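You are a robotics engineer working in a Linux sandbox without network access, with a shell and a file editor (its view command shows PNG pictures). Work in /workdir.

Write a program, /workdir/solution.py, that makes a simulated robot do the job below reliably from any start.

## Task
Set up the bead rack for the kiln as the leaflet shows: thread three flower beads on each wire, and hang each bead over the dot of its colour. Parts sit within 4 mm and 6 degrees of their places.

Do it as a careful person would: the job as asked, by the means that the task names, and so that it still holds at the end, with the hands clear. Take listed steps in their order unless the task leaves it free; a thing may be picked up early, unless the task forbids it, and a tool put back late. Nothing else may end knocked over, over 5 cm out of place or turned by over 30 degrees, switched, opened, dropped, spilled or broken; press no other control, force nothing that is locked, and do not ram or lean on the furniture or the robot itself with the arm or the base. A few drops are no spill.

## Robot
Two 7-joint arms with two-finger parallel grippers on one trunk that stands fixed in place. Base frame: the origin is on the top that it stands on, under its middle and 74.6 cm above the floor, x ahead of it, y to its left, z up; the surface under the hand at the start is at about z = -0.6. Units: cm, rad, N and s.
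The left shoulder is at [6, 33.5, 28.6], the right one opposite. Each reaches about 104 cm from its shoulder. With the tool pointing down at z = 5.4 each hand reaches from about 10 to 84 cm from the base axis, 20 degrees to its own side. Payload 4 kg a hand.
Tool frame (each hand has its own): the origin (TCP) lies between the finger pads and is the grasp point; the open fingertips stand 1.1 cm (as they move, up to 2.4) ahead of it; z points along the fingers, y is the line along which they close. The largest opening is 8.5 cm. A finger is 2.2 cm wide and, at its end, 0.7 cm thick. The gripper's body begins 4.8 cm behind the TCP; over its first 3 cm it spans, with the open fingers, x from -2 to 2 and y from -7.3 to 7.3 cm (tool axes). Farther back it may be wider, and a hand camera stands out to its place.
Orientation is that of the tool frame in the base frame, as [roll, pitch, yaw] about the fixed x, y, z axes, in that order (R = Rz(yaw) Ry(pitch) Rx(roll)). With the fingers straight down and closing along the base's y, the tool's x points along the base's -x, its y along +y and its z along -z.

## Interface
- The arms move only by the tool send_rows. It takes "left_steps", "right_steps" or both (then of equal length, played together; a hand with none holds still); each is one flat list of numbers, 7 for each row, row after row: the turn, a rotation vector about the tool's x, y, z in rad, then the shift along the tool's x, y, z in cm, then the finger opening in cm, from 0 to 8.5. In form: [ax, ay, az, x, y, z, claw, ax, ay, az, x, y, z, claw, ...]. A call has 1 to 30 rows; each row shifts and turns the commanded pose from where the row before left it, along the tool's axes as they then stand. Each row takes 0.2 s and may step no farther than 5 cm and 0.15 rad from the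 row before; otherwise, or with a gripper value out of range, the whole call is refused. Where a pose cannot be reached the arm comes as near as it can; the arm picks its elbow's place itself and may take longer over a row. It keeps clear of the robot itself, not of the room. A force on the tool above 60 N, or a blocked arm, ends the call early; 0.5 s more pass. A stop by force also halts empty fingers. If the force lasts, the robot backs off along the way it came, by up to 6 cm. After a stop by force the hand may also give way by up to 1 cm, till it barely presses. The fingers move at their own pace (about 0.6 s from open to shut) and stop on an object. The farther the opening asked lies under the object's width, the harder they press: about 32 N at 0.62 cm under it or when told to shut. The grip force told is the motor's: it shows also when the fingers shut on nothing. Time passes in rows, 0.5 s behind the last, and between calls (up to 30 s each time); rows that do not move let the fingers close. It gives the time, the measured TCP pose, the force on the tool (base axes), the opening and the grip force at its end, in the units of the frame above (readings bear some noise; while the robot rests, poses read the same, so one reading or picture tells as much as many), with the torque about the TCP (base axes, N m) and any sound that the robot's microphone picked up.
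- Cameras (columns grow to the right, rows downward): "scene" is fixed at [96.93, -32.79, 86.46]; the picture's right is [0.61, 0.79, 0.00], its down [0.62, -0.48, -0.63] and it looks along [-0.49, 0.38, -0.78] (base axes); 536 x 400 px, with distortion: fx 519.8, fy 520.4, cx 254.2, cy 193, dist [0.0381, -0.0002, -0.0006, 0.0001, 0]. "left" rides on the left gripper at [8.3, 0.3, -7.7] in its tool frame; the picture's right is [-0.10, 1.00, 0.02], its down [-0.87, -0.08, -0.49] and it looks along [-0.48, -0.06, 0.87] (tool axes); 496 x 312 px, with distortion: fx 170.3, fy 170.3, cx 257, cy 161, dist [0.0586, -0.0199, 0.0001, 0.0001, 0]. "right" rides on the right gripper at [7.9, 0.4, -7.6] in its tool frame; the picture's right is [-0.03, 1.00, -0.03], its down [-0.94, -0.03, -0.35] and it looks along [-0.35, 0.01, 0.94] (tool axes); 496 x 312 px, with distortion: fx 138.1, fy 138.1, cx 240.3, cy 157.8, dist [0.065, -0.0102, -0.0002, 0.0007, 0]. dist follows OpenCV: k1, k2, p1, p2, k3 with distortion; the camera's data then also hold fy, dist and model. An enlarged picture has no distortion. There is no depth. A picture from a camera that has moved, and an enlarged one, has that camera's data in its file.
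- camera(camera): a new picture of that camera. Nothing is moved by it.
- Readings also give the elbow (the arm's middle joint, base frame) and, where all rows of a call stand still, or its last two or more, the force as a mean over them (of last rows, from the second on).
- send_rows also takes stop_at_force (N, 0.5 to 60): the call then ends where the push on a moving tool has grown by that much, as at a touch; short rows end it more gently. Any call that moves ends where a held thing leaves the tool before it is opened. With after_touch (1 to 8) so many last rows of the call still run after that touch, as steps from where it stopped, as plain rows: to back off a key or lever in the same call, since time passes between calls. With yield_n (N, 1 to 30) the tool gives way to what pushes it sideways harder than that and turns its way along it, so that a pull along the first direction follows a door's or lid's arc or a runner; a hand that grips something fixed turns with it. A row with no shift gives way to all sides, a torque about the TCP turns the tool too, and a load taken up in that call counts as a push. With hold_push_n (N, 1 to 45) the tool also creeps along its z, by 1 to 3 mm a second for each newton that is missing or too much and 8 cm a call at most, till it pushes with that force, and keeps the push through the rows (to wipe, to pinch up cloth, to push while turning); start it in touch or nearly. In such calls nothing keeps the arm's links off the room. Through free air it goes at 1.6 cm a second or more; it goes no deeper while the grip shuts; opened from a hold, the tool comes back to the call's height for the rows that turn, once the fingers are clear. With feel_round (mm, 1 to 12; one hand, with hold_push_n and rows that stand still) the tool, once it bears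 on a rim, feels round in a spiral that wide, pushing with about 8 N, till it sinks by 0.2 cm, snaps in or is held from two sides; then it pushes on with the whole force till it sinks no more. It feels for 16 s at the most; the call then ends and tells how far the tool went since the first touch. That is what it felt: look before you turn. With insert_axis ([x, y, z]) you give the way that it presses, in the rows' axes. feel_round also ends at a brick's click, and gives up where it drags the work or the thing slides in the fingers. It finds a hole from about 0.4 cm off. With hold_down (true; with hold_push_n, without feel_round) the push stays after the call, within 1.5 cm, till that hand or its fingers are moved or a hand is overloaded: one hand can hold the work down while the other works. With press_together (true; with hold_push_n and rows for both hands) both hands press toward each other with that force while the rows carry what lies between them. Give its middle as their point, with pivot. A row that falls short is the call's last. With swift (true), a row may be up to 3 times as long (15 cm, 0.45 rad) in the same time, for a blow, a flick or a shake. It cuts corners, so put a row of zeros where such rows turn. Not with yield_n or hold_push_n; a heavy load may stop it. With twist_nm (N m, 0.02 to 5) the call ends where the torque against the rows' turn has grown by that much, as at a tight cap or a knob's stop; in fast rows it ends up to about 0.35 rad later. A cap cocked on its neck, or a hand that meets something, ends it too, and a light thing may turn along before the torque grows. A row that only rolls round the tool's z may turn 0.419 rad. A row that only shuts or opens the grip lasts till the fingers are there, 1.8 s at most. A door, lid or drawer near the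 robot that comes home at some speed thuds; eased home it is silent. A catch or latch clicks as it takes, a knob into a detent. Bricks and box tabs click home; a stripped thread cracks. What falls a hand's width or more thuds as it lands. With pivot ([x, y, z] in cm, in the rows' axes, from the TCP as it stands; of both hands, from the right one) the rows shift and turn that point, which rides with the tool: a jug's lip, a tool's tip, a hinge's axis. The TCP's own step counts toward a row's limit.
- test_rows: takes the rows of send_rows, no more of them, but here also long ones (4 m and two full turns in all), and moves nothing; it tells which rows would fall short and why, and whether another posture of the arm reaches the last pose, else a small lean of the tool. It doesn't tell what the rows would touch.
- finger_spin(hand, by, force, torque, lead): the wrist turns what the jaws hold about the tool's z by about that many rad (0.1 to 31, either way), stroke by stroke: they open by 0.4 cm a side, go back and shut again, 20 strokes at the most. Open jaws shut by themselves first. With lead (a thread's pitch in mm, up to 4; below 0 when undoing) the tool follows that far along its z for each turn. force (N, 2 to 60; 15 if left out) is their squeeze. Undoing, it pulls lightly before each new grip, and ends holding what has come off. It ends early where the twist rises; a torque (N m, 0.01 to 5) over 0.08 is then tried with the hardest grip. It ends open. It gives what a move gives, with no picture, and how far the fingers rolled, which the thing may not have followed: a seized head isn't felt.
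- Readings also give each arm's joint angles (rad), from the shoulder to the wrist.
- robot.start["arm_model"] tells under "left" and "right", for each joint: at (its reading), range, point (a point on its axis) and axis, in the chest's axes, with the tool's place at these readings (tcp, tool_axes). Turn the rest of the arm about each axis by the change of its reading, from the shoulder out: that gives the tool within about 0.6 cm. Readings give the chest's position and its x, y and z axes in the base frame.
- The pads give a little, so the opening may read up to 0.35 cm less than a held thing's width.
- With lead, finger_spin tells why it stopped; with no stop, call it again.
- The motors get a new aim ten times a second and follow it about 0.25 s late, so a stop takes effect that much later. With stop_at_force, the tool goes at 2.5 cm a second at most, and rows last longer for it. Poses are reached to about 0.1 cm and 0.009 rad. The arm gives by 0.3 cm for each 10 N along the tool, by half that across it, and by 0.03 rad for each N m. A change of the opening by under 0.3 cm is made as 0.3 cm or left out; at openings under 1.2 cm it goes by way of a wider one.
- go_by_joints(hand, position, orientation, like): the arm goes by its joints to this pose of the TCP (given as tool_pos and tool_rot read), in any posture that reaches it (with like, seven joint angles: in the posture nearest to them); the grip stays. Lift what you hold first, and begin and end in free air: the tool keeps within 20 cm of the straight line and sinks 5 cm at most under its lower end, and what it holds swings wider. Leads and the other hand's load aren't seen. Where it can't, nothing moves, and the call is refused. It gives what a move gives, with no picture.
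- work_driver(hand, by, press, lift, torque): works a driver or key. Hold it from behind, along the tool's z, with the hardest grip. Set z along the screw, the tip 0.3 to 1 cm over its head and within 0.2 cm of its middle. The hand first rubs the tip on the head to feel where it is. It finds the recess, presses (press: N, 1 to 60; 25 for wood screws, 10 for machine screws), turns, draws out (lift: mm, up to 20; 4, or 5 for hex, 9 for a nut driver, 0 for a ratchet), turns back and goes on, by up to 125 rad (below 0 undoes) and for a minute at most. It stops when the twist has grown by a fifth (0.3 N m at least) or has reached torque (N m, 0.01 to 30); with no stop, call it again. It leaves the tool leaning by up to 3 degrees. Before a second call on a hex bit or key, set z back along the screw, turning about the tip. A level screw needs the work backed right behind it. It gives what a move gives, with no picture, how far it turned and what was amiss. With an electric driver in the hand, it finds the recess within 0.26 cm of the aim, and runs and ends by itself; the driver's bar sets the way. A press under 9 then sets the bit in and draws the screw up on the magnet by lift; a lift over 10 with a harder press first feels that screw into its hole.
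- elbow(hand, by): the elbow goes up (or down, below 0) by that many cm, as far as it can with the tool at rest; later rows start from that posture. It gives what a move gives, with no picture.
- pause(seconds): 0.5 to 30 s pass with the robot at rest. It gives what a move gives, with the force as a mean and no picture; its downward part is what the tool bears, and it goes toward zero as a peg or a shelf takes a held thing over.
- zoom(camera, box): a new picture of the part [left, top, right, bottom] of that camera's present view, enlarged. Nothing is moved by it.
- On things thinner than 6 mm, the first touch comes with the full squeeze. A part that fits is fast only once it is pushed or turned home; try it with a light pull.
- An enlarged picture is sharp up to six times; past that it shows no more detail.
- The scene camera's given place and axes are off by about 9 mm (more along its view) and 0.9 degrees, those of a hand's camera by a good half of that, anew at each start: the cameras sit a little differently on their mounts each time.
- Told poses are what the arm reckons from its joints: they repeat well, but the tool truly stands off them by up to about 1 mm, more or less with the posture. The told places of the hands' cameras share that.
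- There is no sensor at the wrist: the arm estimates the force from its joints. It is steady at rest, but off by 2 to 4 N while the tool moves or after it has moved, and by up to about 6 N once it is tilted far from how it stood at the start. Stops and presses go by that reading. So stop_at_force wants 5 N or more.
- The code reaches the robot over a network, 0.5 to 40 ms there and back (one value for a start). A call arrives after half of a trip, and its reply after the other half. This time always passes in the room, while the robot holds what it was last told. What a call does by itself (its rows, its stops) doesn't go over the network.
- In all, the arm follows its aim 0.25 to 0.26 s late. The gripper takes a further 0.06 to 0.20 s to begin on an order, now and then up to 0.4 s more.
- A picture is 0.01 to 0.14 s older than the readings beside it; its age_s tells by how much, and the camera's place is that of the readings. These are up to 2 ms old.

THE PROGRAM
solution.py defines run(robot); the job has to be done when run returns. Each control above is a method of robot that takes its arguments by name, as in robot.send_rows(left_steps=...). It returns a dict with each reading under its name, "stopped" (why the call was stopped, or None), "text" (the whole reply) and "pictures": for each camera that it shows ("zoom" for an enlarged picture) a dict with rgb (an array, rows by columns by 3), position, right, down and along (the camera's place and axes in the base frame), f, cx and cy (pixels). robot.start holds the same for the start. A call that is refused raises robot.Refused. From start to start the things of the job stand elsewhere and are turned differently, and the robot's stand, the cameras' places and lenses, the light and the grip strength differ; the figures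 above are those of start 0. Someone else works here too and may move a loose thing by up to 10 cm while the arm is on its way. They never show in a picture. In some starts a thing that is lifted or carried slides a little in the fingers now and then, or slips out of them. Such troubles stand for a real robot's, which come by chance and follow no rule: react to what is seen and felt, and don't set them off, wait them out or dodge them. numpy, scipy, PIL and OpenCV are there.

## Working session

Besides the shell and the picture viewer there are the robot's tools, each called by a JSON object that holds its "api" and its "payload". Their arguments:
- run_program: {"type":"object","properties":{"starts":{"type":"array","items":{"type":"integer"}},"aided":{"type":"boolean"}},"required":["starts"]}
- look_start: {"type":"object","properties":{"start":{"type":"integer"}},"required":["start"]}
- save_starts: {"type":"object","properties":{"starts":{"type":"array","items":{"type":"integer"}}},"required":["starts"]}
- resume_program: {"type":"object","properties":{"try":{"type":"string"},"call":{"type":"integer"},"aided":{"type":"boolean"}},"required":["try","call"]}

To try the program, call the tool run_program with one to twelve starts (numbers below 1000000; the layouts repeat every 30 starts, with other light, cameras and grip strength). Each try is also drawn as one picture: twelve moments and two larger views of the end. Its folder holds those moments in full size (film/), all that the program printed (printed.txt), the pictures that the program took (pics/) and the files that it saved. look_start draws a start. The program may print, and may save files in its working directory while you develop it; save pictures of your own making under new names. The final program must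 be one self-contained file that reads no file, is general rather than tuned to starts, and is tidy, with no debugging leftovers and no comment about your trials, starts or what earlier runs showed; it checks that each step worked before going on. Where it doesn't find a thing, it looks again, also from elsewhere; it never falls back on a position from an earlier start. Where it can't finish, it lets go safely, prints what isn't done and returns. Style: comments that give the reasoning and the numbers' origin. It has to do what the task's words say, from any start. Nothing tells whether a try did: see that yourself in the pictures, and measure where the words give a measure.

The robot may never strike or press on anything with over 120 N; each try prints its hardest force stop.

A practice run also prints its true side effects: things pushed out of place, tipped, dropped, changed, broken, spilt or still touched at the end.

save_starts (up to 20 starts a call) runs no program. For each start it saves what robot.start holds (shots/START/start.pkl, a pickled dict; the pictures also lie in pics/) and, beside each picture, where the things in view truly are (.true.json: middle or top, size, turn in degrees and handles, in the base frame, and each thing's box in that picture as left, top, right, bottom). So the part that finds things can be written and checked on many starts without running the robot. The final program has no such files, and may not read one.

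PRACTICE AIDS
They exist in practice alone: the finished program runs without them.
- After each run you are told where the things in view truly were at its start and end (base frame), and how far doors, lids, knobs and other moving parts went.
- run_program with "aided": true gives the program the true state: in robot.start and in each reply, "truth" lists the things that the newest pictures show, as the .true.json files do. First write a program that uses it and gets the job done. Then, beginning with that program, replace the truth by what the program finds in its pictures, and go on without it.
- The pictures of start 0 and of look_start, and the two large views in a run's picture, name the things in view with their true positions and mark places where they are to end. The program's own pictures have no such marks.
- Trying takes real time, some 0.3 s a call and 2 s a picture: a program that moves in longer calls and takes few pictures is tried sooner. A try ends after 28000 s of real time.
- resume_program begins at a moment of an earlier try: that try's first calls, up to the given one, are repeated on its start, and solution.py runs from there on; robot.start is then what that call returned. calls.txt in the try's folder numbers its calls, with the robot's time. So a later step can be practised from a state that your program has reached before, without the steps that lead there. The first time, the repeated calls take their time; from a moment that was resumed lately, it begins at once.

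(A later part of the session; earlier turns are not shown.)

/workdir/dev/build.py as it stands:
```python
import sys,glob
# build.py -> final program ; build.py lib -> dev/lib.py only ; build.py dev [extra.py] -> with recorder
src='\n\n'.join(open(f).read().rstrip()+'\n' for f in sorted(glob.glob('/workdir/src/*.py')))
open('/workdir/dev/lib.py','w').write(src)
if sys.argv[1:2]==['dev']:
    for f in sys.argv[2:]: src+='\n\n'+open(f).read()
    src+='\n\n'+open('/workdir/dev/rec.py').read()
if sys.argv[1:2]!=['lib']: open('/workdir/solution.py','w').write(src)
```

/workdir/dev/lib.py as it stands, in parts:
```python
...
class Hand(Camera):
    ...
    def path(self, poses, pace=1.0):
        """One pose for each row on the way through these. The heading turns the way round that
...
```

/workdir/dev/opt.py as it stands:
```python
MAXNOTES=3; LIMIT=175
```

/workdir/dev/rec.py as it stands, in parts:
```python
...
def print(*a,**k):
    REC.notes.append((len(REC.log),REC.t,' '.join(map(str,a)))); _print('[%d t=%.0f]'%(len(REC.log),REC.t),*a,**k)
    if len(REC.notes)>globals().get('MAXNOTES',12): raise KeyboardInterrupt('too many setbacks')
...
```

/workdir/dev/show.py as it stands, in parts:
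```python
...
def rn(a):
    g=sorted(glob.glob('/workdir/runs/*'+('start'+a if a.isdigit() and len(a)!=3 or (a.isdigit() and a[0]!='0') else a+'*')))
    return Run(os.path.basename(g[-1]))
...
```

```bash
cd /workdir && python3 dev/show.py 1 14 52 | sed 's/seat_plate>//' | cut -c1-150; python3 - <<'EOF'
import sys; sys.path.insert(0,'/workdir/dev')
from show import *
r=rn('1'); print([e['i'] for e in r.z][:14])
EOF
```

```text
018_start1 rack (array([48.97,  6.99,  0.27]), np.float64(1.528), np.float64(0.941))
14 110.4 l hand_over>take_by_faces>take>approach>go>follow n11 [56.87  4.54 16.46] o2.88 F[-0.  1.  1.]
15 110.4 l hand_over>take_by_faces>take>look
      fit Plate wood [59.97 -0.08 11.69] -> [60.03 -0.01 11.62] ax [ 1.   -0.02  0.03] m0.82 [15]
16 111.2 l hand_over>take_by_faces>take>settle>follow n1 [57.21  3.96 15.46] o2.88 F[-0.  0.  3.]
17 112.7 l hand_over>take_by_faces>take>feel n5 [56.98  2.17 13.72] o2.88 F[0. 2. 1.]
18 113.8 l hand_over>take_by_faces>take>grip n1 [56.99  2.21 13.69] o1.31 F[1. 2. 2.]
19 114.7 r hand_over>grip n1 [62.31 -1.06 12.64] o7.39 F[ 1. -1. -0.]
20 115.6 r hand_over>move_by>follow n2 [62.26 -6.01 17.53] o7.39 F[-0. -1. -1.]
22 118.5 r lower_plate>go>park>follow n12 [ 43.89 -39.95  31.08] o7.39 F[-0. -1. -0.]
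24 120.8 l lower_plate>go>follow n9 [45.68 -0.38 10.94] o1.31 F[ 1. -1. -2.]
25 120.8 l lower_plate>check_foot>look
26 120.8 l lower_plate>look
      fit Plate wood [48.73 -0.5   7.91] -> [48.72 -0.5   7.85] ax [ 1.   -0.04  0.01] m0.84 [26]
      fit Plate wood [48.73 -0.5   7.91] -> [48.71 -0.5   7.83] ax [ 1.   -0.04  0.01] m0.84 [26]
      fit Plate wood [48.73 -0.5   7.91] -> [48.73 -0.5   7.86] ax [ 1.   -0.04  0.02] m0.80 [26]
27 121.7 l lower_plate>settle>follow n1 [45.58 -0.38  9.46] o1.31 F[-0. -0. -2.]
28 125.0 l lower_plate>feel n14 [45.68 -0.4   8.02] o1.31 F[-1. -2. -2.] STOP stopped in row 14 (left hand):
29 126.0 l release>grip n1 [45.65 -0.31  8.04] o2.53 F[ 0. -2.  0.]
30 126.7 l release>move_by>follow n1 [45.55 -0.36 11.46] o2.53 F[-1. -2. -0.]
32 128.4 l inspect>look>go>follow n6 [42.96  2.96 14.05] o2.53 F[ 1. -2. -1.]
33 128.4 l inspect>look>look
35 129.7 l inspect>look>go>follow n4 [45.88  7.39 14.03] o2.53 F[-1. -1. -0.]
36 129.7 l inspect>look>look
      fit Plate wood [48.69 -0.53  4.91] -> [48.69 -0.5   4.87] ax [ 1.   -0.04  0.  ] m1.00 [33, 36]
38 132.0 l find_wires>look>go>follow n8 [40.09 32.68 13.77] o2.53 F[ 0. -2. -1.]
39 132.0 l find_wires>look>look
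41 133.7 l find_wires>look>go>follow n6 [32.38 36.44 19.82] o2.53 F[ 0. -1. -1.]
42 133.7 l find_wires>look>look
      fit Wire steel [42.54 32.71  1.92] -> [42.59 32.66  1.92] ax [-0.05 -1.    0.  ] m0.92 [39, 42]
      fit Wire steel [46.31 32.55  1.92] -> [46.36 32.52  1.92] ax [-0.04 -1.    0.  ] m0.89 [39, 42]
      fit Wire steel [50.07 32.38  1.92] -> [50.13 32.34  1.92] ax [-0.05 -1.    0.  ] m0.89 [39, 42]
43 133.7 r search>sweeps>look
44 133.7 r search>sweeps>look
45 133.7 r search>sweeps>look
46 133.7 r search>sweeps>look
48 137.9 l search>inspect>look>go>follow n10 [58.64 18.03 13.72] o2.53 F[ 0. -0.  0.]
49 137.9 l search>inspect>look>look
51 139.3 l search>inspect>look>go>follow n4 [65.42 13.57 13.79] o2.53 F[-1. -1. -0.]
52 139.3 l search>inspect>look>look
      fit Bead pink [67.18 12.71  0.65] -> [67.21 13.26 -0.19] ax [ 0.04 -0.04  1.  ] m0.98 [49, 52]
      fit Bead pink [67.21 13.26 -0.2 ] -> [67.24 13.22 -0.2 ] ax [0. 0. 1.] m0.99 [49, 52]
[7, 15, 25, 26, 33, 36, 39, 42, 43, 44, 45, 46, 49, 52]
```

```bash
cd /workdir; echo "MAXNOTES=4; LIMIT=1300" > dev/opt.py && python3 dev/build.py dev dev/opt.py
```

```text
(no output)
```

{"api": "run_program", "payload": {"starts": [2,3,7,15,16,18,20,22,23,27], "aided": true}}

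```text
start 2: the program ran to its end; ended at 798 s after 765 calls; force stops 0; side effects: none; picture: runs/019_start2/film.png
truly, at the start (base frame, cm): notched end plate middle [56.9, -18.9, 4.4], turned 117.0 degrees; notched end plate middle [62.3, -27.8, 4.4], turned -31.0 degrees; bead wire middle [19.7, 4.0, 2.9], turned -40.0 degrees; flower bead middle [74.1, -35.8, 1.8], turned -33.0 degrees; flower bead middle [75.4, -23.7, 1.8], turned -129.0 degrees; flower bead middle [56.3, 7.2, 1.4], turned 16.0 degrees; bead wire middle [22.3, 7.0, 2.9], turned -40.0 degrees; flower bead middle [28.7, 26.7, 1.8], turned -123.0 degrees; flower bead middle [80.4, -33.5, 0.6], turned 86.0 degrees; flower bead middle [57.7, 0.1, 1.8], turned 142.0 degrees; bead wire middle [24.8, 10.0, 2.9], turned -40.0 degrees; flower bead middle [33.7, 18.9, 1.8], turned -9.0 degrees; flower bead middle [35.5, 14.8, 1.8], turned -167.0 degrees; flower bead middle [78.0, -14.6, 1.8], turned 5.0 degrees; grog cup middle [44.7, -42.1, 4.4], turned 134.0 degrees; bead rack foot middle [45.4, -7.5, 2.4], turned 140.0 degrees
truly, at the end (base frame, cm): notched end plate middle [39.4, -2.3, 6.0], turned 140.0 degrees; notched end plate middle [51.5, -12.6, 6.0], turned -40.0 degrees; bead wire middle [48.6, -3.5, 8.3], turned -40.0 degrees; flower bead middle [45.7, -14.2, 8.1], turned -130.0 degrees; flower bead middle [48.9, -10.4, 8.1], turned -130.0 degrees; flower bead middle [38.7, -8.3, 8.1], turned -130.0 degrees; bead wire middle [45.4, -7.4, 8.3], turned -40.0 degrees; flower bead middle [45.3, -0.6, 8.1], turned 50.0 degrees; flower bead middle [52.2, -6.6, 8.1], turned 49.0 degrees; flower bead middle [41.9, -4.5, 8.1], turned -130.0 degrees; bead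 wire middle [42.2, -11.2, 8.3], turned -40.0 degrees; flower bead middle [45.4, -7.4, 8.1], turned -130.0 degrees; flower bead middle [48.6, -3.5, 8.1], turned -130.0 degrees; flower bead middle [42.2, -11.2, 8.1], turned -130.0 degrees; grog cup middle [44.7, -42.1, 4.4], turned 134.0 degrees; bead rack leaflet middle [18.3, -21.4, 13.2], turned 141.0 degrees
[764 t=798] The rack is set up.
real 1292 s cpu 30 s

start 3: the program ran to its end; ended at 715 s after 696 calls; force stops 0; side effects: none; picture: runs/019_start3/film.png
truly, at the start (base frame, cm): notched end plate middle [51.8, -19.6, 3.9], turned 168.0 degrees; notched end plate middle [57.4, -25.3, 3.9], turned 135.0 degrees; bead wire middle [17.2, 6.1, 2.5], turned 137.0 degrees; flower bead middle [70.8, -31.7, 1.4], turned 0.0 degrees; flower bead middle [17.0, 30.2, 0.3], turned 24.0 degrees; flower bead middle [25.6, -2.4, 1.4], turned 90.0 degrees; bead wire middle [19.8, 9.0, 2.5], turned -43.0 degrees; flower bead middle [62.0, -39.0, 1.4], turned -84.0 degrees; flower bead middle [19.4, 13.3, 1.4], turned 144.0 degrees; flower bead middle [53.8, -2.8, 1.4], turned 109.0 degrees; bead wire middle [22.4, 11.8, 2.5], turned -43.0 degrees; flower bead middle [75.6, -27.6, 1.4], turned 113.0 degrees; flower bead middle [70.0, -18.7, 1.4], turned -63.0 degrees; flower bead middle [61.0, -2.2, 1.4], turned 43.0 degrees; bead rack leaflet middle [21.2, -22.2, 12.8], turned 137.0 degrees; bead rack foot middle [41.4, -6.0, 2.0], turned 137.0 degrees
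truly, at the end (base frame, cm): notched end plate middle [35.8, -0.8, 5.5], turned 137.0 degrees; notched end plate middle [47.0, -11.3, 5.5], turned 137.0 degrees; bead wire middle [44.5, -2.5, 7.7], turned 137.0 degrees; flower bead middle [44.6, -2.5, 7.5], turned 47.0 degrees; flower bead middle [41.4, 0.5, 7.5], turned -133.0 degrees; flower bead middle [34.8, -6.5, 7.5], turned 47.0 degrees; bead wire middle [41.4, -6.0, 7.7], turned -43.0 degrees; flower bead middle [44.6, -9.0, 7.5], turned -133.0 degrees; flower bead middle [41.3, -6.0, 7.5], turned -133.0 degrees; flower bead middle [41.3, -12.6, 7.5], turned -134.0 degrees; bead wire middle [38.0, -9.5, 7.7], turned -43.0 degrees; flower bead middle [47.8, -5.6, 7.5], turned 47.0 degrees; flower bead middle [38.3, -3.0, 7.5], turned 47.0 degrees; flower bead middle [38.1, -9.5, 7.5], turned -133.0 degrees; bead rack leaflet middle [21.2, -22.2, 12.8], turned 137.0 degrees; glaze jar middle [18.2, -50.3, 4.6], turned -157.0 degrees
[695 t=715] The rack is set up.
real 1212 s cpu 27 s

start 7: the program ran to its end; ended at 1300 s after 1440 calls; force stops 0; side effects: the hand isn't clear of br bead21; picture: runs/019_start7/film.png
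truly, at the start (base frame, cm): notched end plate middle [25.0, -9.9, 3.6], turned 86.0 degrees; notched end plate middle [22.3, -15.8, 3.6], turned -93.0 degrees; bead wire middle [54.6, 23.3, 2.1], turned -136.0 degrees; flower bead middle [10.5, -15.5, 1.0], turned -2.0 degrees; flower bead middle [72.8, 5.3, 0.6], turned 17.0 degrees; flower bead middle [50.7, -16.1, 0.5], turned 75.0 degrees; bead wire middle [57.3, 20.5, 2.1], turned -136.0 degrees; flower bead middle [52.3, 30.6, -0.2], turned 58.0 degrees; flower bead middle [9.1, -19.7, 1.0], turned -19.0 degrees; flower bead middle [51.3, -9.5, 1.0], turned -12.0 degrees; bead wire middle [60.1, 17.7, 2.1], turned -136.0 degrees; flower bead middle [36.2, 10.8, 1.0], turned 130.0 degrees; flower bead middle [19.9, -29.2, 1.0], turned -175.0 degrees; flower bead middle [25.9, -31.8, 1.0], turned -118.0 degrees; bead rack leaflet middle [24.4, 24.9, 12.4], turned 37.0 degrees; bead rack foot middle [41.0, -0.6, 1.6], turned 44.0 degrees
truly, at the end (base frame, cm): notched end plate middle [46.7, 4.8, 5.1], turned 44.0 degrees; notched end plate middle [35.5, -6.0, 5.1], turned -136.0 degrees; bead wire middle [54.6, 23.3, 2.1], turned -136.0 degrees; flower bead middle [10.5, -15.5, 1.0], turned -2.0 degrees; flower bead middle [72.8, 5.3, 0.6], turned 16.0 degrees; flower bead middle [29.5, -16.8, 1.0], turned -69.0 degrees; bead wire middle [57.3, 20.5, 2.1], turned -136.0 degrees; flower bead middle [27.8, -10.7, 1.0], turned 68.0 degrees; flower bead middle [9.1, -19.7, 1.0], turned -19.0 degrees; flower bead middle [51.3, -9.5, 1.0], turned -12.0 degrees; bead wire middle [60.1, 17.7, 2.1], turned -136.0 degrees; flower bead middle [35.9, -19.1, 1.0], turned 86.0 degrees; flower bead middle [19.9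, -29.2, 1.0], turned -175.0 degrees; flower bead middle [25.9, -31.8, 1.0], turned -118.0 degrees; bead rack foot middle [41.1, -0.6, 1.6], turned 44.0 degrees; bead rack board middle [42.7, -2.3, 1.0], turned 44.0 degrees
[610 t=576] Setback: the beads keep getting out of hand.
[1021 t=936] Setback: the beads keep getting out of hand.
[1432 t=1294] Setback: the beads keep getting out of hand.
dev time limit
real 1434 s cpu 98 s

start 15: the program ran to its end; ended at 805 s after 776 calls; force stops 0; side effects: none; picture: runs/019_start15/film.png
truly, at the start (base frame, cm): notched end plate middle [53.7, -21.4, 3.6], turned -37.0 degrees; notched end plate middle [57.6, -29.5, 3.6], turned -51.0 degrees; bead wire middle [24.4, 5.2, 2.2], turned -51.0 degrees; flower bead middle [50.1, 7.0, 1.1], turned 77.0 degrees; flower bead middle [67.8, -33.9, 1.1], turned 46.0 degrees; flower bead middle [28.8, 12.6, 1.1], turned -1.0 degrees; bead wire middle [27.3, 7.5, 2.2], turned -51.0 degrees; flower bead middle [23.4, 0.5, 1.1], turned 36.0 degrees; flower bead middle [77.1, -18.2, 0.0], turned 143.0 degrees; flower bead middle [45.9, 18.6, 0.0], turned -3.0 degrees; bead wire middle [30.2, 9.9, 2.2], turned -51.0 degrees; flower bead middle [82.0, -35.5, 0.0], turned -177.0 degrees; flower bead middle [53.1, 2.8, 1.1], turned -103.0 degrees; flower bead middle [72.3, -23.1, 1.1], turned -151.0 degrees; bead rack leaflet middle [31.2, -31.9, 12.6], turned 134.0 degrees; bead rack foot middle [45.9, -9.7, 1.7], turned 129.0 degrees
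truly, at the end (base frame, cm): notched end plate middle [41.2, -4.0, 5.0], turned -51.0 degrees; notched end plate middle [50.5, -15.6, 5.0], turned -51.0 degrees; bead wire middle [49.4, -6.8, 7.2], turned -51.0 degrees; flower bead middle [43.1, -6.5, 7.0], turned -141.0 degrees; flower bead middle [48.4, -13.1, 7.0], turned 39.0 degrees; flower bead middle [45.8, -9.8, 7.0], turned 39.0 degrees; bead wire middle [45.7, -9.8, 7.2], turned -51.0 degrees; flower bead middle [46.6, -3.4, 7.0], turned 38.0 degrees; flower bead middle [39.4, -9.3, 7.0], turned -141.0 degrees; flower bead middle [49.4, -6.8, 7.0], turned -141.0 degrees; bead wire middle [42.1, -12.6, 7.2], turned -51.0 degrees; flower bead middle [52.1, -10.2, 7.0], turned 39.0 degrees; flower bead middle [44.8, -16.0, 7.0], turned 39.0 degrees; flower bead middle [42.2, -12.7, 7.0], turned -141.0 degrees; bead rack leaflet middle [31.2, -31.9, 12.6], turned 134.0 degrees; grog cup middle [38.7, -67.8, 3.9], turned 134.0 degrees
[775 t=805] The rack is set up.
real 1271 s cpu 31 s

start 16: the program ran to its end; ended at 794 s after 732 calls; force stops 0; side effects: none; picture: runs/019_start16/film.png
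truly, at the start (base frame, cm): notched end plate middle [53.3, -10.9, 3.4], turned -63.0 degrees; notched end plate middle [57.4, -19.1, 3.4], turned -36.0 degrees; bead wire middle [20.1, 14.8, 1.9], turned -47.0 degrees; flower bead middle [63.1, 3.4, 0.9], turned 23.0 degrees; flower bead middle [67.8, -27.5, 0.9], turned -33.0 degrees; flower bead middle [61.0, -33.6, 0.9], turned 86.0 degrees; bead wire middle [22.9, 17.4, 1.9], turned -47.0 degrees; flower bead middle [27.8, 42.9, 0.4], turned -38.0 degrees; flower bead middle [27.2, 23.4, 0.9], turned 18.0 degrees; flower bead middle [22.9, 6.8, 0.9], turned -57.0 degrees; bead wire middle [25.8, 20.1, 1.9], turned -47.0 degrees; flower bead middle [63.8, -38.6, -0.3], turned -143.0 degrees; flower bead middle [70.9, -22.7, 0.9], turned 63.0 degrees; flower bead middle [58.6, 10.9, 0.4], turned -107.0 degrees; bead rack leaflet middle [25.1, -25.6, 12.3], turned 126.0 degrees; bead rack board middle [45.3, 2.7, 0.9], turned 133.0 degrees
truly, at the end (base frame, cm): notched end plate middle [38.3, 6.8, 4.9], turned -47.0 degrees; notched end plate middle [48.9, -4.6, 4.9], turned -47.0 degrees; bead wire middle [47.1, 4.3, 7.1], turned -47.0 degrees; flower bead middle [40.5, 4.3, 6.9], turned 43.0 degrees; flower bead middle [40.1, -2.2, 6.9], turned 43.0 degrees; flower bead middle [37.0, 1.1, 6.9], turned 43.0 degrees; bead wire middle [43.6, 1.0, 7.1], turned -47.0 degrees; flower bead middle [44.1, 7.6, 6.9], turned -137.0 degrees; flower bead middle [50.2, 1.0, 6.9], turned 43.0 degrees; flower bead middle [47.1, 4.3, 6.9], turned 43.0 degrees; bead wire middle [40.1, -2.2, 7.1], turned -47.0 degrees; flower bead middle [43.6, 1.0, 6.9], turned 43.0 degrees; flower bead middle [43.1, -5.4, 6.9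], turned 43.0 degrees; flower bead middle [46.6, -2.1, 6.9], turned -137.0 degrees; bead rack leaflet middle [25.1, -25.6, 12.3], turned 126.0 degrees
[731 t=794] The rack is set up.
real 1261 s cpu 33 s

start 18: the program ran to its end; ended at 744 s after 704 calls; force stops 0; side effects: none; picture: runs/019_start18/film.png
truly, at the start (base frame, cm): notched end plate middle [44.7, -13.3, 4.1], turned -98.0 degrees; notched end plate middle [45.5, -18.7, 4.1], turned -97.0 degrees; bead wire middle [44.4, 31.1, 2.6], turned -95.0 degrees; flower bead middle [59.8, -32.5, 1.6], turned -88.0 degrees; flower bead middle [63.3, 21.9, 1.6], turned -48.0 degrees; flower bead middle [41.8, 36.6, 1.6], turned -87.0 degrees; bead wire middle [48.3, 30.8, 2.6], turned -95.0 degrees; flower bead middle [40.3, -33.6, 1.6], turned -10.0 degrees; flower bead middle [67.4, 25.2, 1.6], turned 87.0 degrees; flower bead middle [66.6, -3.5, 1.1], turned 6.0 degrees; bead wire middle [52.1, 30.4, 2.6], turned -95.0 degrees; flower bead middle [36.9, -25.1, 1.6], turned 161.0 degrees; flower bead middle [46.6, -28.7, 1.6], turned -143.0 degrees; flower bead middle [59.2, -10.7, 1.6], turned 115.0 degrees; bead rack leaflet middle [20.7, 5.4, 13.0], turned 91.0 degrees; bead rack foot middle [49.6, 4.4, 2.1], turned 85.0 degrees
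truly, at the end (base frame, cm): notched end plate middle [50.4, 12.1, 5.6], turned -95.0 degrees; notched end plate middle [48.9, -3.4, 5.6], turned -95.0 degrees; bead wire middle [54.5, 4.0, 7.8], turned 85.0 degrees; flower bead middle [50.1, 8.8, 7.6], turned 175.0 degrees; flower bead middle [54.9, 8.4, 7.6], turned -5.0 degrees; flower bead middle [54.1, -0.4, 7.6], turned 175.0 degrees; bead wire middle [49.7, 4.3, 7.8], turned 85.0 degrees; flower bead middle [49.2, -0.1, 7.6], turned 175.0 degrees; flower bead middle [49.7, 4.4, 7.6], turned 175.0 degrees; flower bead middle [54.6, 4.1, 7.6], turned 175.0 degrees; bead wire middle [44.8, 4.9, 7.8], turned 84.0 degrees; flower bead middle [45.2, 9.4, 7.6], turned 175.0 degrees; flower bead middle [44.3, 0.5, 7.6], turned 175.0 degrees; flower bead middle [44.8, 4.9, 7.6], turned -6.0 degrees; grog cup middle [26.1, 45.2, 4.2], turned 25.0 degrees
[703 t=744] The rack is set up.
real 1244 s cpu 34 s

start 20: the program ran to its end; ended at 758 s after 740 calls; force stops 0; side effects: none; picture: runs/019_start20/film.png
truly, at the start (base frame, cm): notched end plate middle [44.6, -17.1, 4.2], turned 88.0 degrees; notched end plate middle [42.7, -26.5, 4.2], turned -119.0 degrees; bead wire middle [41.7, 26.1, 2.7], turned -93.0 degrees; flower bead middle [59.3, 16.0, 1.6], turned -5.0 degrees; flower bead middle [61.7, -25.5, 1.6], turned 34.0 degrees; flower bead middle [58.9, -33.0, 1.6], turned -12.0 degrees; bead wire middle [45.6, 25.9, 2.7], turned -93.0 degrees; flower bead middle [59.6, -19.4, 1.6], turned 54.0 degrees; flower bead middle [67.3, 30.6, 1.6], turned -55.0 degrees; flower bead middle [65.0, 9.2, 1.6], turned -38.0 degrees; bead wire middle [49.6, 25.6, 2.7], turned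 -93.0 degrees; flower bead middle [36.4, -32.4, 1.6], turned 138.0 degrees; flower bead middle [53.8, 37.3, 1.6], turned -65.0 degrees; flower bead middle [60.7, -40.2, 1.6], turned 44.0 degrees; bead rack leaflet middle [20.2, 1.0, 13.0], turned 96.0 degrees; bead rack foot middle [48.0, -1.2, 2.2], turned 87.0 degrees
truly, at the end (base frame, cm): notched end plate middle [48.6, 6.7, 5.8], turned 87.0 degrees; notched end plate middle [47.6, -9.2, 5.8], turned -94.0 degrees; bead wire middle [53.1, -1.6, 8.1], turned -94.0 degrees; flower bead middle [48.4, 3.3, 7.9], turned -4.0 degrees; flower bead middle [47.8, -5.8, 7.9], turned 176.0 degrees; flower bead middle [48.2, -1.2, 7.9], turned -4.0 degrees; bead wire middle [48.1, -1.1, 8.1], turned -94.0 degrees; flower bead middle [43.2, -0.7, 7.9], turned -3.0 degrees; flower bead middle [52.8, -6.2, 7.9], turned 176.0 degrees; flower bead middle [42.9, -5.4, 7.9], turned -3.0 degrees; bead wire middle [43.2, -0.9, 8.1], turned -93.0 degrees; flower bead middle [43.5, 3.8, 7.9], turned -3.0 degrees; flower bead middle [53.2, -1.3, 7.9], turned 176.0 degrees; flower bead middle [53.5, 3.1, 7.9], turned -3.0 degrees; glaze jar middle [51.5, -61.1, 4.7], turned 35.0 degrees
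[739 t=758] The rack is set up.
real 1271 s cpu 33 s

start 22: the program ran to its end; ended at 707 s after 719 calls; force stops 0; side effects: none; picture: runs/019_start22/film.png
truly, at the start (base frame, cm): notched end plate middle [46.0, -16.3, 3.4], turned -112.0 degrees; notched end plate middle [43.5, -22.6, 3.4], turned -117.0 degrees; bead wire middle [39.1, 23.8, 2.0], turned -88.0 degrees; flower bead middle [37.8, -39.9, 0.9], turned 140.0 degrees; flower bead middle [35.2, 29.0, 0.9], turned -120.0 degrees; flower bead middle [36.5, -7.3, 0.9], turned -49.0 degrees; bead wire middle [42.9, 24.0, 2.0], turned -88.0 degrees; flower bead middle [64.1, -35.8, 0.9], turned 29.0 degrees; flower bead middle [49.8, -37.9, 0.9], turned -108.0 degrees; flower bead middle [65.5, 17.0, 0.4], turned -85.0 degrees; bead wire middle [46.7, 24.1, 2.0], turned -88.0 degrees; flower bead middle [67.4, -24.6, -0.2], turned 47.0 degrees; flower bead middle [57.2, 32.8, 0.9], turned 131.0 degrees; flower bead middle [33.7, 13.7, -0.2], turned 30.0 degrees; bead rack foot middle [47.7, -1.4, 1.5], turned 92.0 degrees; bead rack board middle [50.1, -1.3, 0.9], turned 92.0 degrees
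truly, at the end (base frame, cm): notched end plate middle [47.4, 6.1, 4.9], turned -87.0 degrees; notched end plate middle [48.1, -9.0, 4.9], turned -88.0 degrees; bead wire middle [52.4, -1.2, 7.1], turned -88.0 degrees; flower bead middle [43.2, -5.9, 6.9], turned -177.0 degrees; flower bead middle [52.2, 3.2, 6.9], turned -178.0 degrees; flower bead middle [42.8, 2.9, 6.9], turned 3.0 degrees; bead wire middle [47.7, -1.4, 7.1], turned -88.0 degrees; flower bead middle [43.0, -1.6, 6.9], turned 3.0 degrees; flower bead middle [52.6, -5.6, 6.9], turned -178.0 degrees; flower bead middle [47.6, 2.9, 6.9], turned -178.0 degrees; bead wire middle [43.0, -1.6, 7.1], turned -87.0 degrees; flower bead middle [47.7, -1.4, 6.9], turned 2.0 degrees; flower bead middle [52.4, -1.2, 6.9], turned -178.0 degrees; flower bead middle [47.9, -5.8, 6.9], turned 2.0 degrees; brush pot middle [56.0, -59.1, 4.2], turned 121.0 degrees
[329 t=309] Setback: a part slipped out of the left hand.
[718 t=707] The rack is set up.
real 1165 s cpu 35 s

start 23: the program ran to its end; ended at 733 s after 739 calls; force stops 0; side effects: none; picture: runs/019_start23/film.png
truly, at the start (base frame, cm): notched end plate middle [48.5, -14.3, 3.8], turned -93.0 degrees; notched end plate middle [48.7, -23.7, 3.8], turned 50.0 degrees; bead wire middle [43.9, 26.6, 2.4], turned -89.0 degrees; flower bead middle [49.2, 38.1, 1.3], turned 135.0 degrees; flower bead middle [54.8, 16.1, 1.3], turned 128.0 degrees; flower bead middle [65.4, -5.9, 1.3], turned -124.0 degrees; bead wire middle [47.7, 26.6, 2.4], turned -89.0 degrees; flower bead middle [48.3, -38.7, 1.3], turned 3.0 degrees; flower bead middle [48.6, 26.6, 1.3], turned 98.0 degrees; flower bead middle [67.5, -34.7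, 1.3], turned -63.0 degrees; bead wire middle [51.5, 26.7, 2.4], turned -89.0 degrees; flower bead middle [65.6, -23.5, 1.3], turned -114.0 degrees; flower bead middle [50.7, -41.8, 0.8], turned -5.0 degrees; flower bead middle [39.0, 7.4, 0.9], turned 90.0 degrees; bead rack foot middle [51.8, 0.8, 1.9], turned 91.0 degrees; bead rack board middle [54.2, 0.8, 1.3], turned 91.0 degrees
truly, at the end (base frame, cm): notched end plate middle [51.8, 8.5, 5.3], turned -89.0 degrees; notched end plate middle [51.9, -6.9, 5.3], turned 91.0 degrees; bead wire middle [56.7, 0.8, 7.5], turned -89.0 degrees; flower bead middle [51.8, 5.3, 7.3], turned -179.0 degrees; flower bead middle [56.7, 5.3, 7.3], turned -179.0 degrees; flower bead middle [47.0, 5.1, 7.3], turned -179.0 degrees; bead wire middle [47.1, 0.7, 7.5], turned -89.0 degrees; flower bead middle [47.1, 0.8, 7.3], turned 1.0 degrees; flower bead middle [56.8, -3.6, 7.3], turned 1.0 degrees; flower bead middle [47.1, -3.7, 7.3], turned 1.0 degrees; bead wire middle [51.8, 0.8, 7.5], turned -90.0 degrees; flower bead middle [51.8, 0.9, 7.3], turned -180.0 degrees; flower bead middle [56.7, 0.8, 7.3], turned -179.0 degrees; flower bead middle [51.8, -3.6, 7.3], turned 0.0 degrees; brush pot middle [62.5, -55.7, 4.5], turned -56.0 degrees
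[200 t=180] Setback: a bead is not where it was.
[738 t=733] The rack is set up.
real 1232 s cpu 31 s

start 27: the program ran to its end; ended at 675 s after 653 calls; force stops 0; side effects: none; picture: runs/019_start27/film.png
truly, at the start (base frame, cm): notched end plate middle [41.6, -12.3, 3.8], turned -53.0 degrees; notched end plate middle [40.6, -18.6, 3.8], turned 139.0 degrees; bead wire middle [34.3, 28.2, 2.4], turned -85.0 degrees; flower bead middle [64.4, -18.4, 0.2], turned 38.0 degrees; flower bead middle [59.9, -26.8, 1.3], turned -147.0 degrees; flower bead middle [55.6, 2.3, 1.3], turned -42.0 degrees; bead wire middle [38.1, 28.6, 2.4], turned -85.0 degrees; flower bead middle [55.1, 48.0, 0.2], turned 163.0 degrees; flower bead middle [61.9, -33.3, 1.3], turned -48.0 degrees; flower bead middle [56.0, -5.8, 1.3], turned 114.0 degrees; bead wire middle [41.8, 28.9, 2.4], turned -85.0 degrees; flower bead middle [51.1, -38.9, 0.2], turned -88.0 degrees; flower bead middle [38.4, 40.4, 1.3], turned -166.0 degrees; flower bead middle [30.5, 11.2, 0.8], turned 64.0 degrees; bead rack foot middle [44.1, 3.8, 1.9], turned 95.0 degrees; bead rack board middle [46.4, 4.0, 1.4], turned 95.0 degrees
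truly, at the end (base frame, cm): notched end plate middle [43.4, 11.2, 5.3], turned -85.0 degrees; notched end plate middle [44.8, -3.6, 5.3], turned 95.0 degrees; bead wire middle [48.7, 4.2, 7.4], turned -85.0 degrees; flower bead middle [43.8, 8.1, 7.2], turned 5.0 degrees; flower bead middle [39.5, 3.2, 7.2], turned -175.0 degrees; flower bead middle [39.1, 7.6, 7.2], turned -174.0 degrees; bead wire middle [44.2, 3.7, 7.4], turned -85.0 degrees; flower bead middle [48.3, 8.4, 7.2], turned -174.0 degrees; flower bead middle [44.2, 3.7, 7.2], turned 5.0 degrees; flower bead middle [39.9, -1.0, 7.2], turned 6.0 degrees; bead wire middle [39.5, 3.3, 7.4], turned -85.0 degrees; flower bead middle [49.1, -0.1, 7.2], turned -174.0 degrees; flower bead middle [48.7, 4.3, 7.2], turned -175.0 degrees; flower bead middle [44.7, -0.6, 7.2], turned 5.0 degrees; grog cup middle [27.1, 54.6, 4.1], turned 70.0 degrees
[652 t=675] The rack is set up.
real 1148 s cpu 25 s
```

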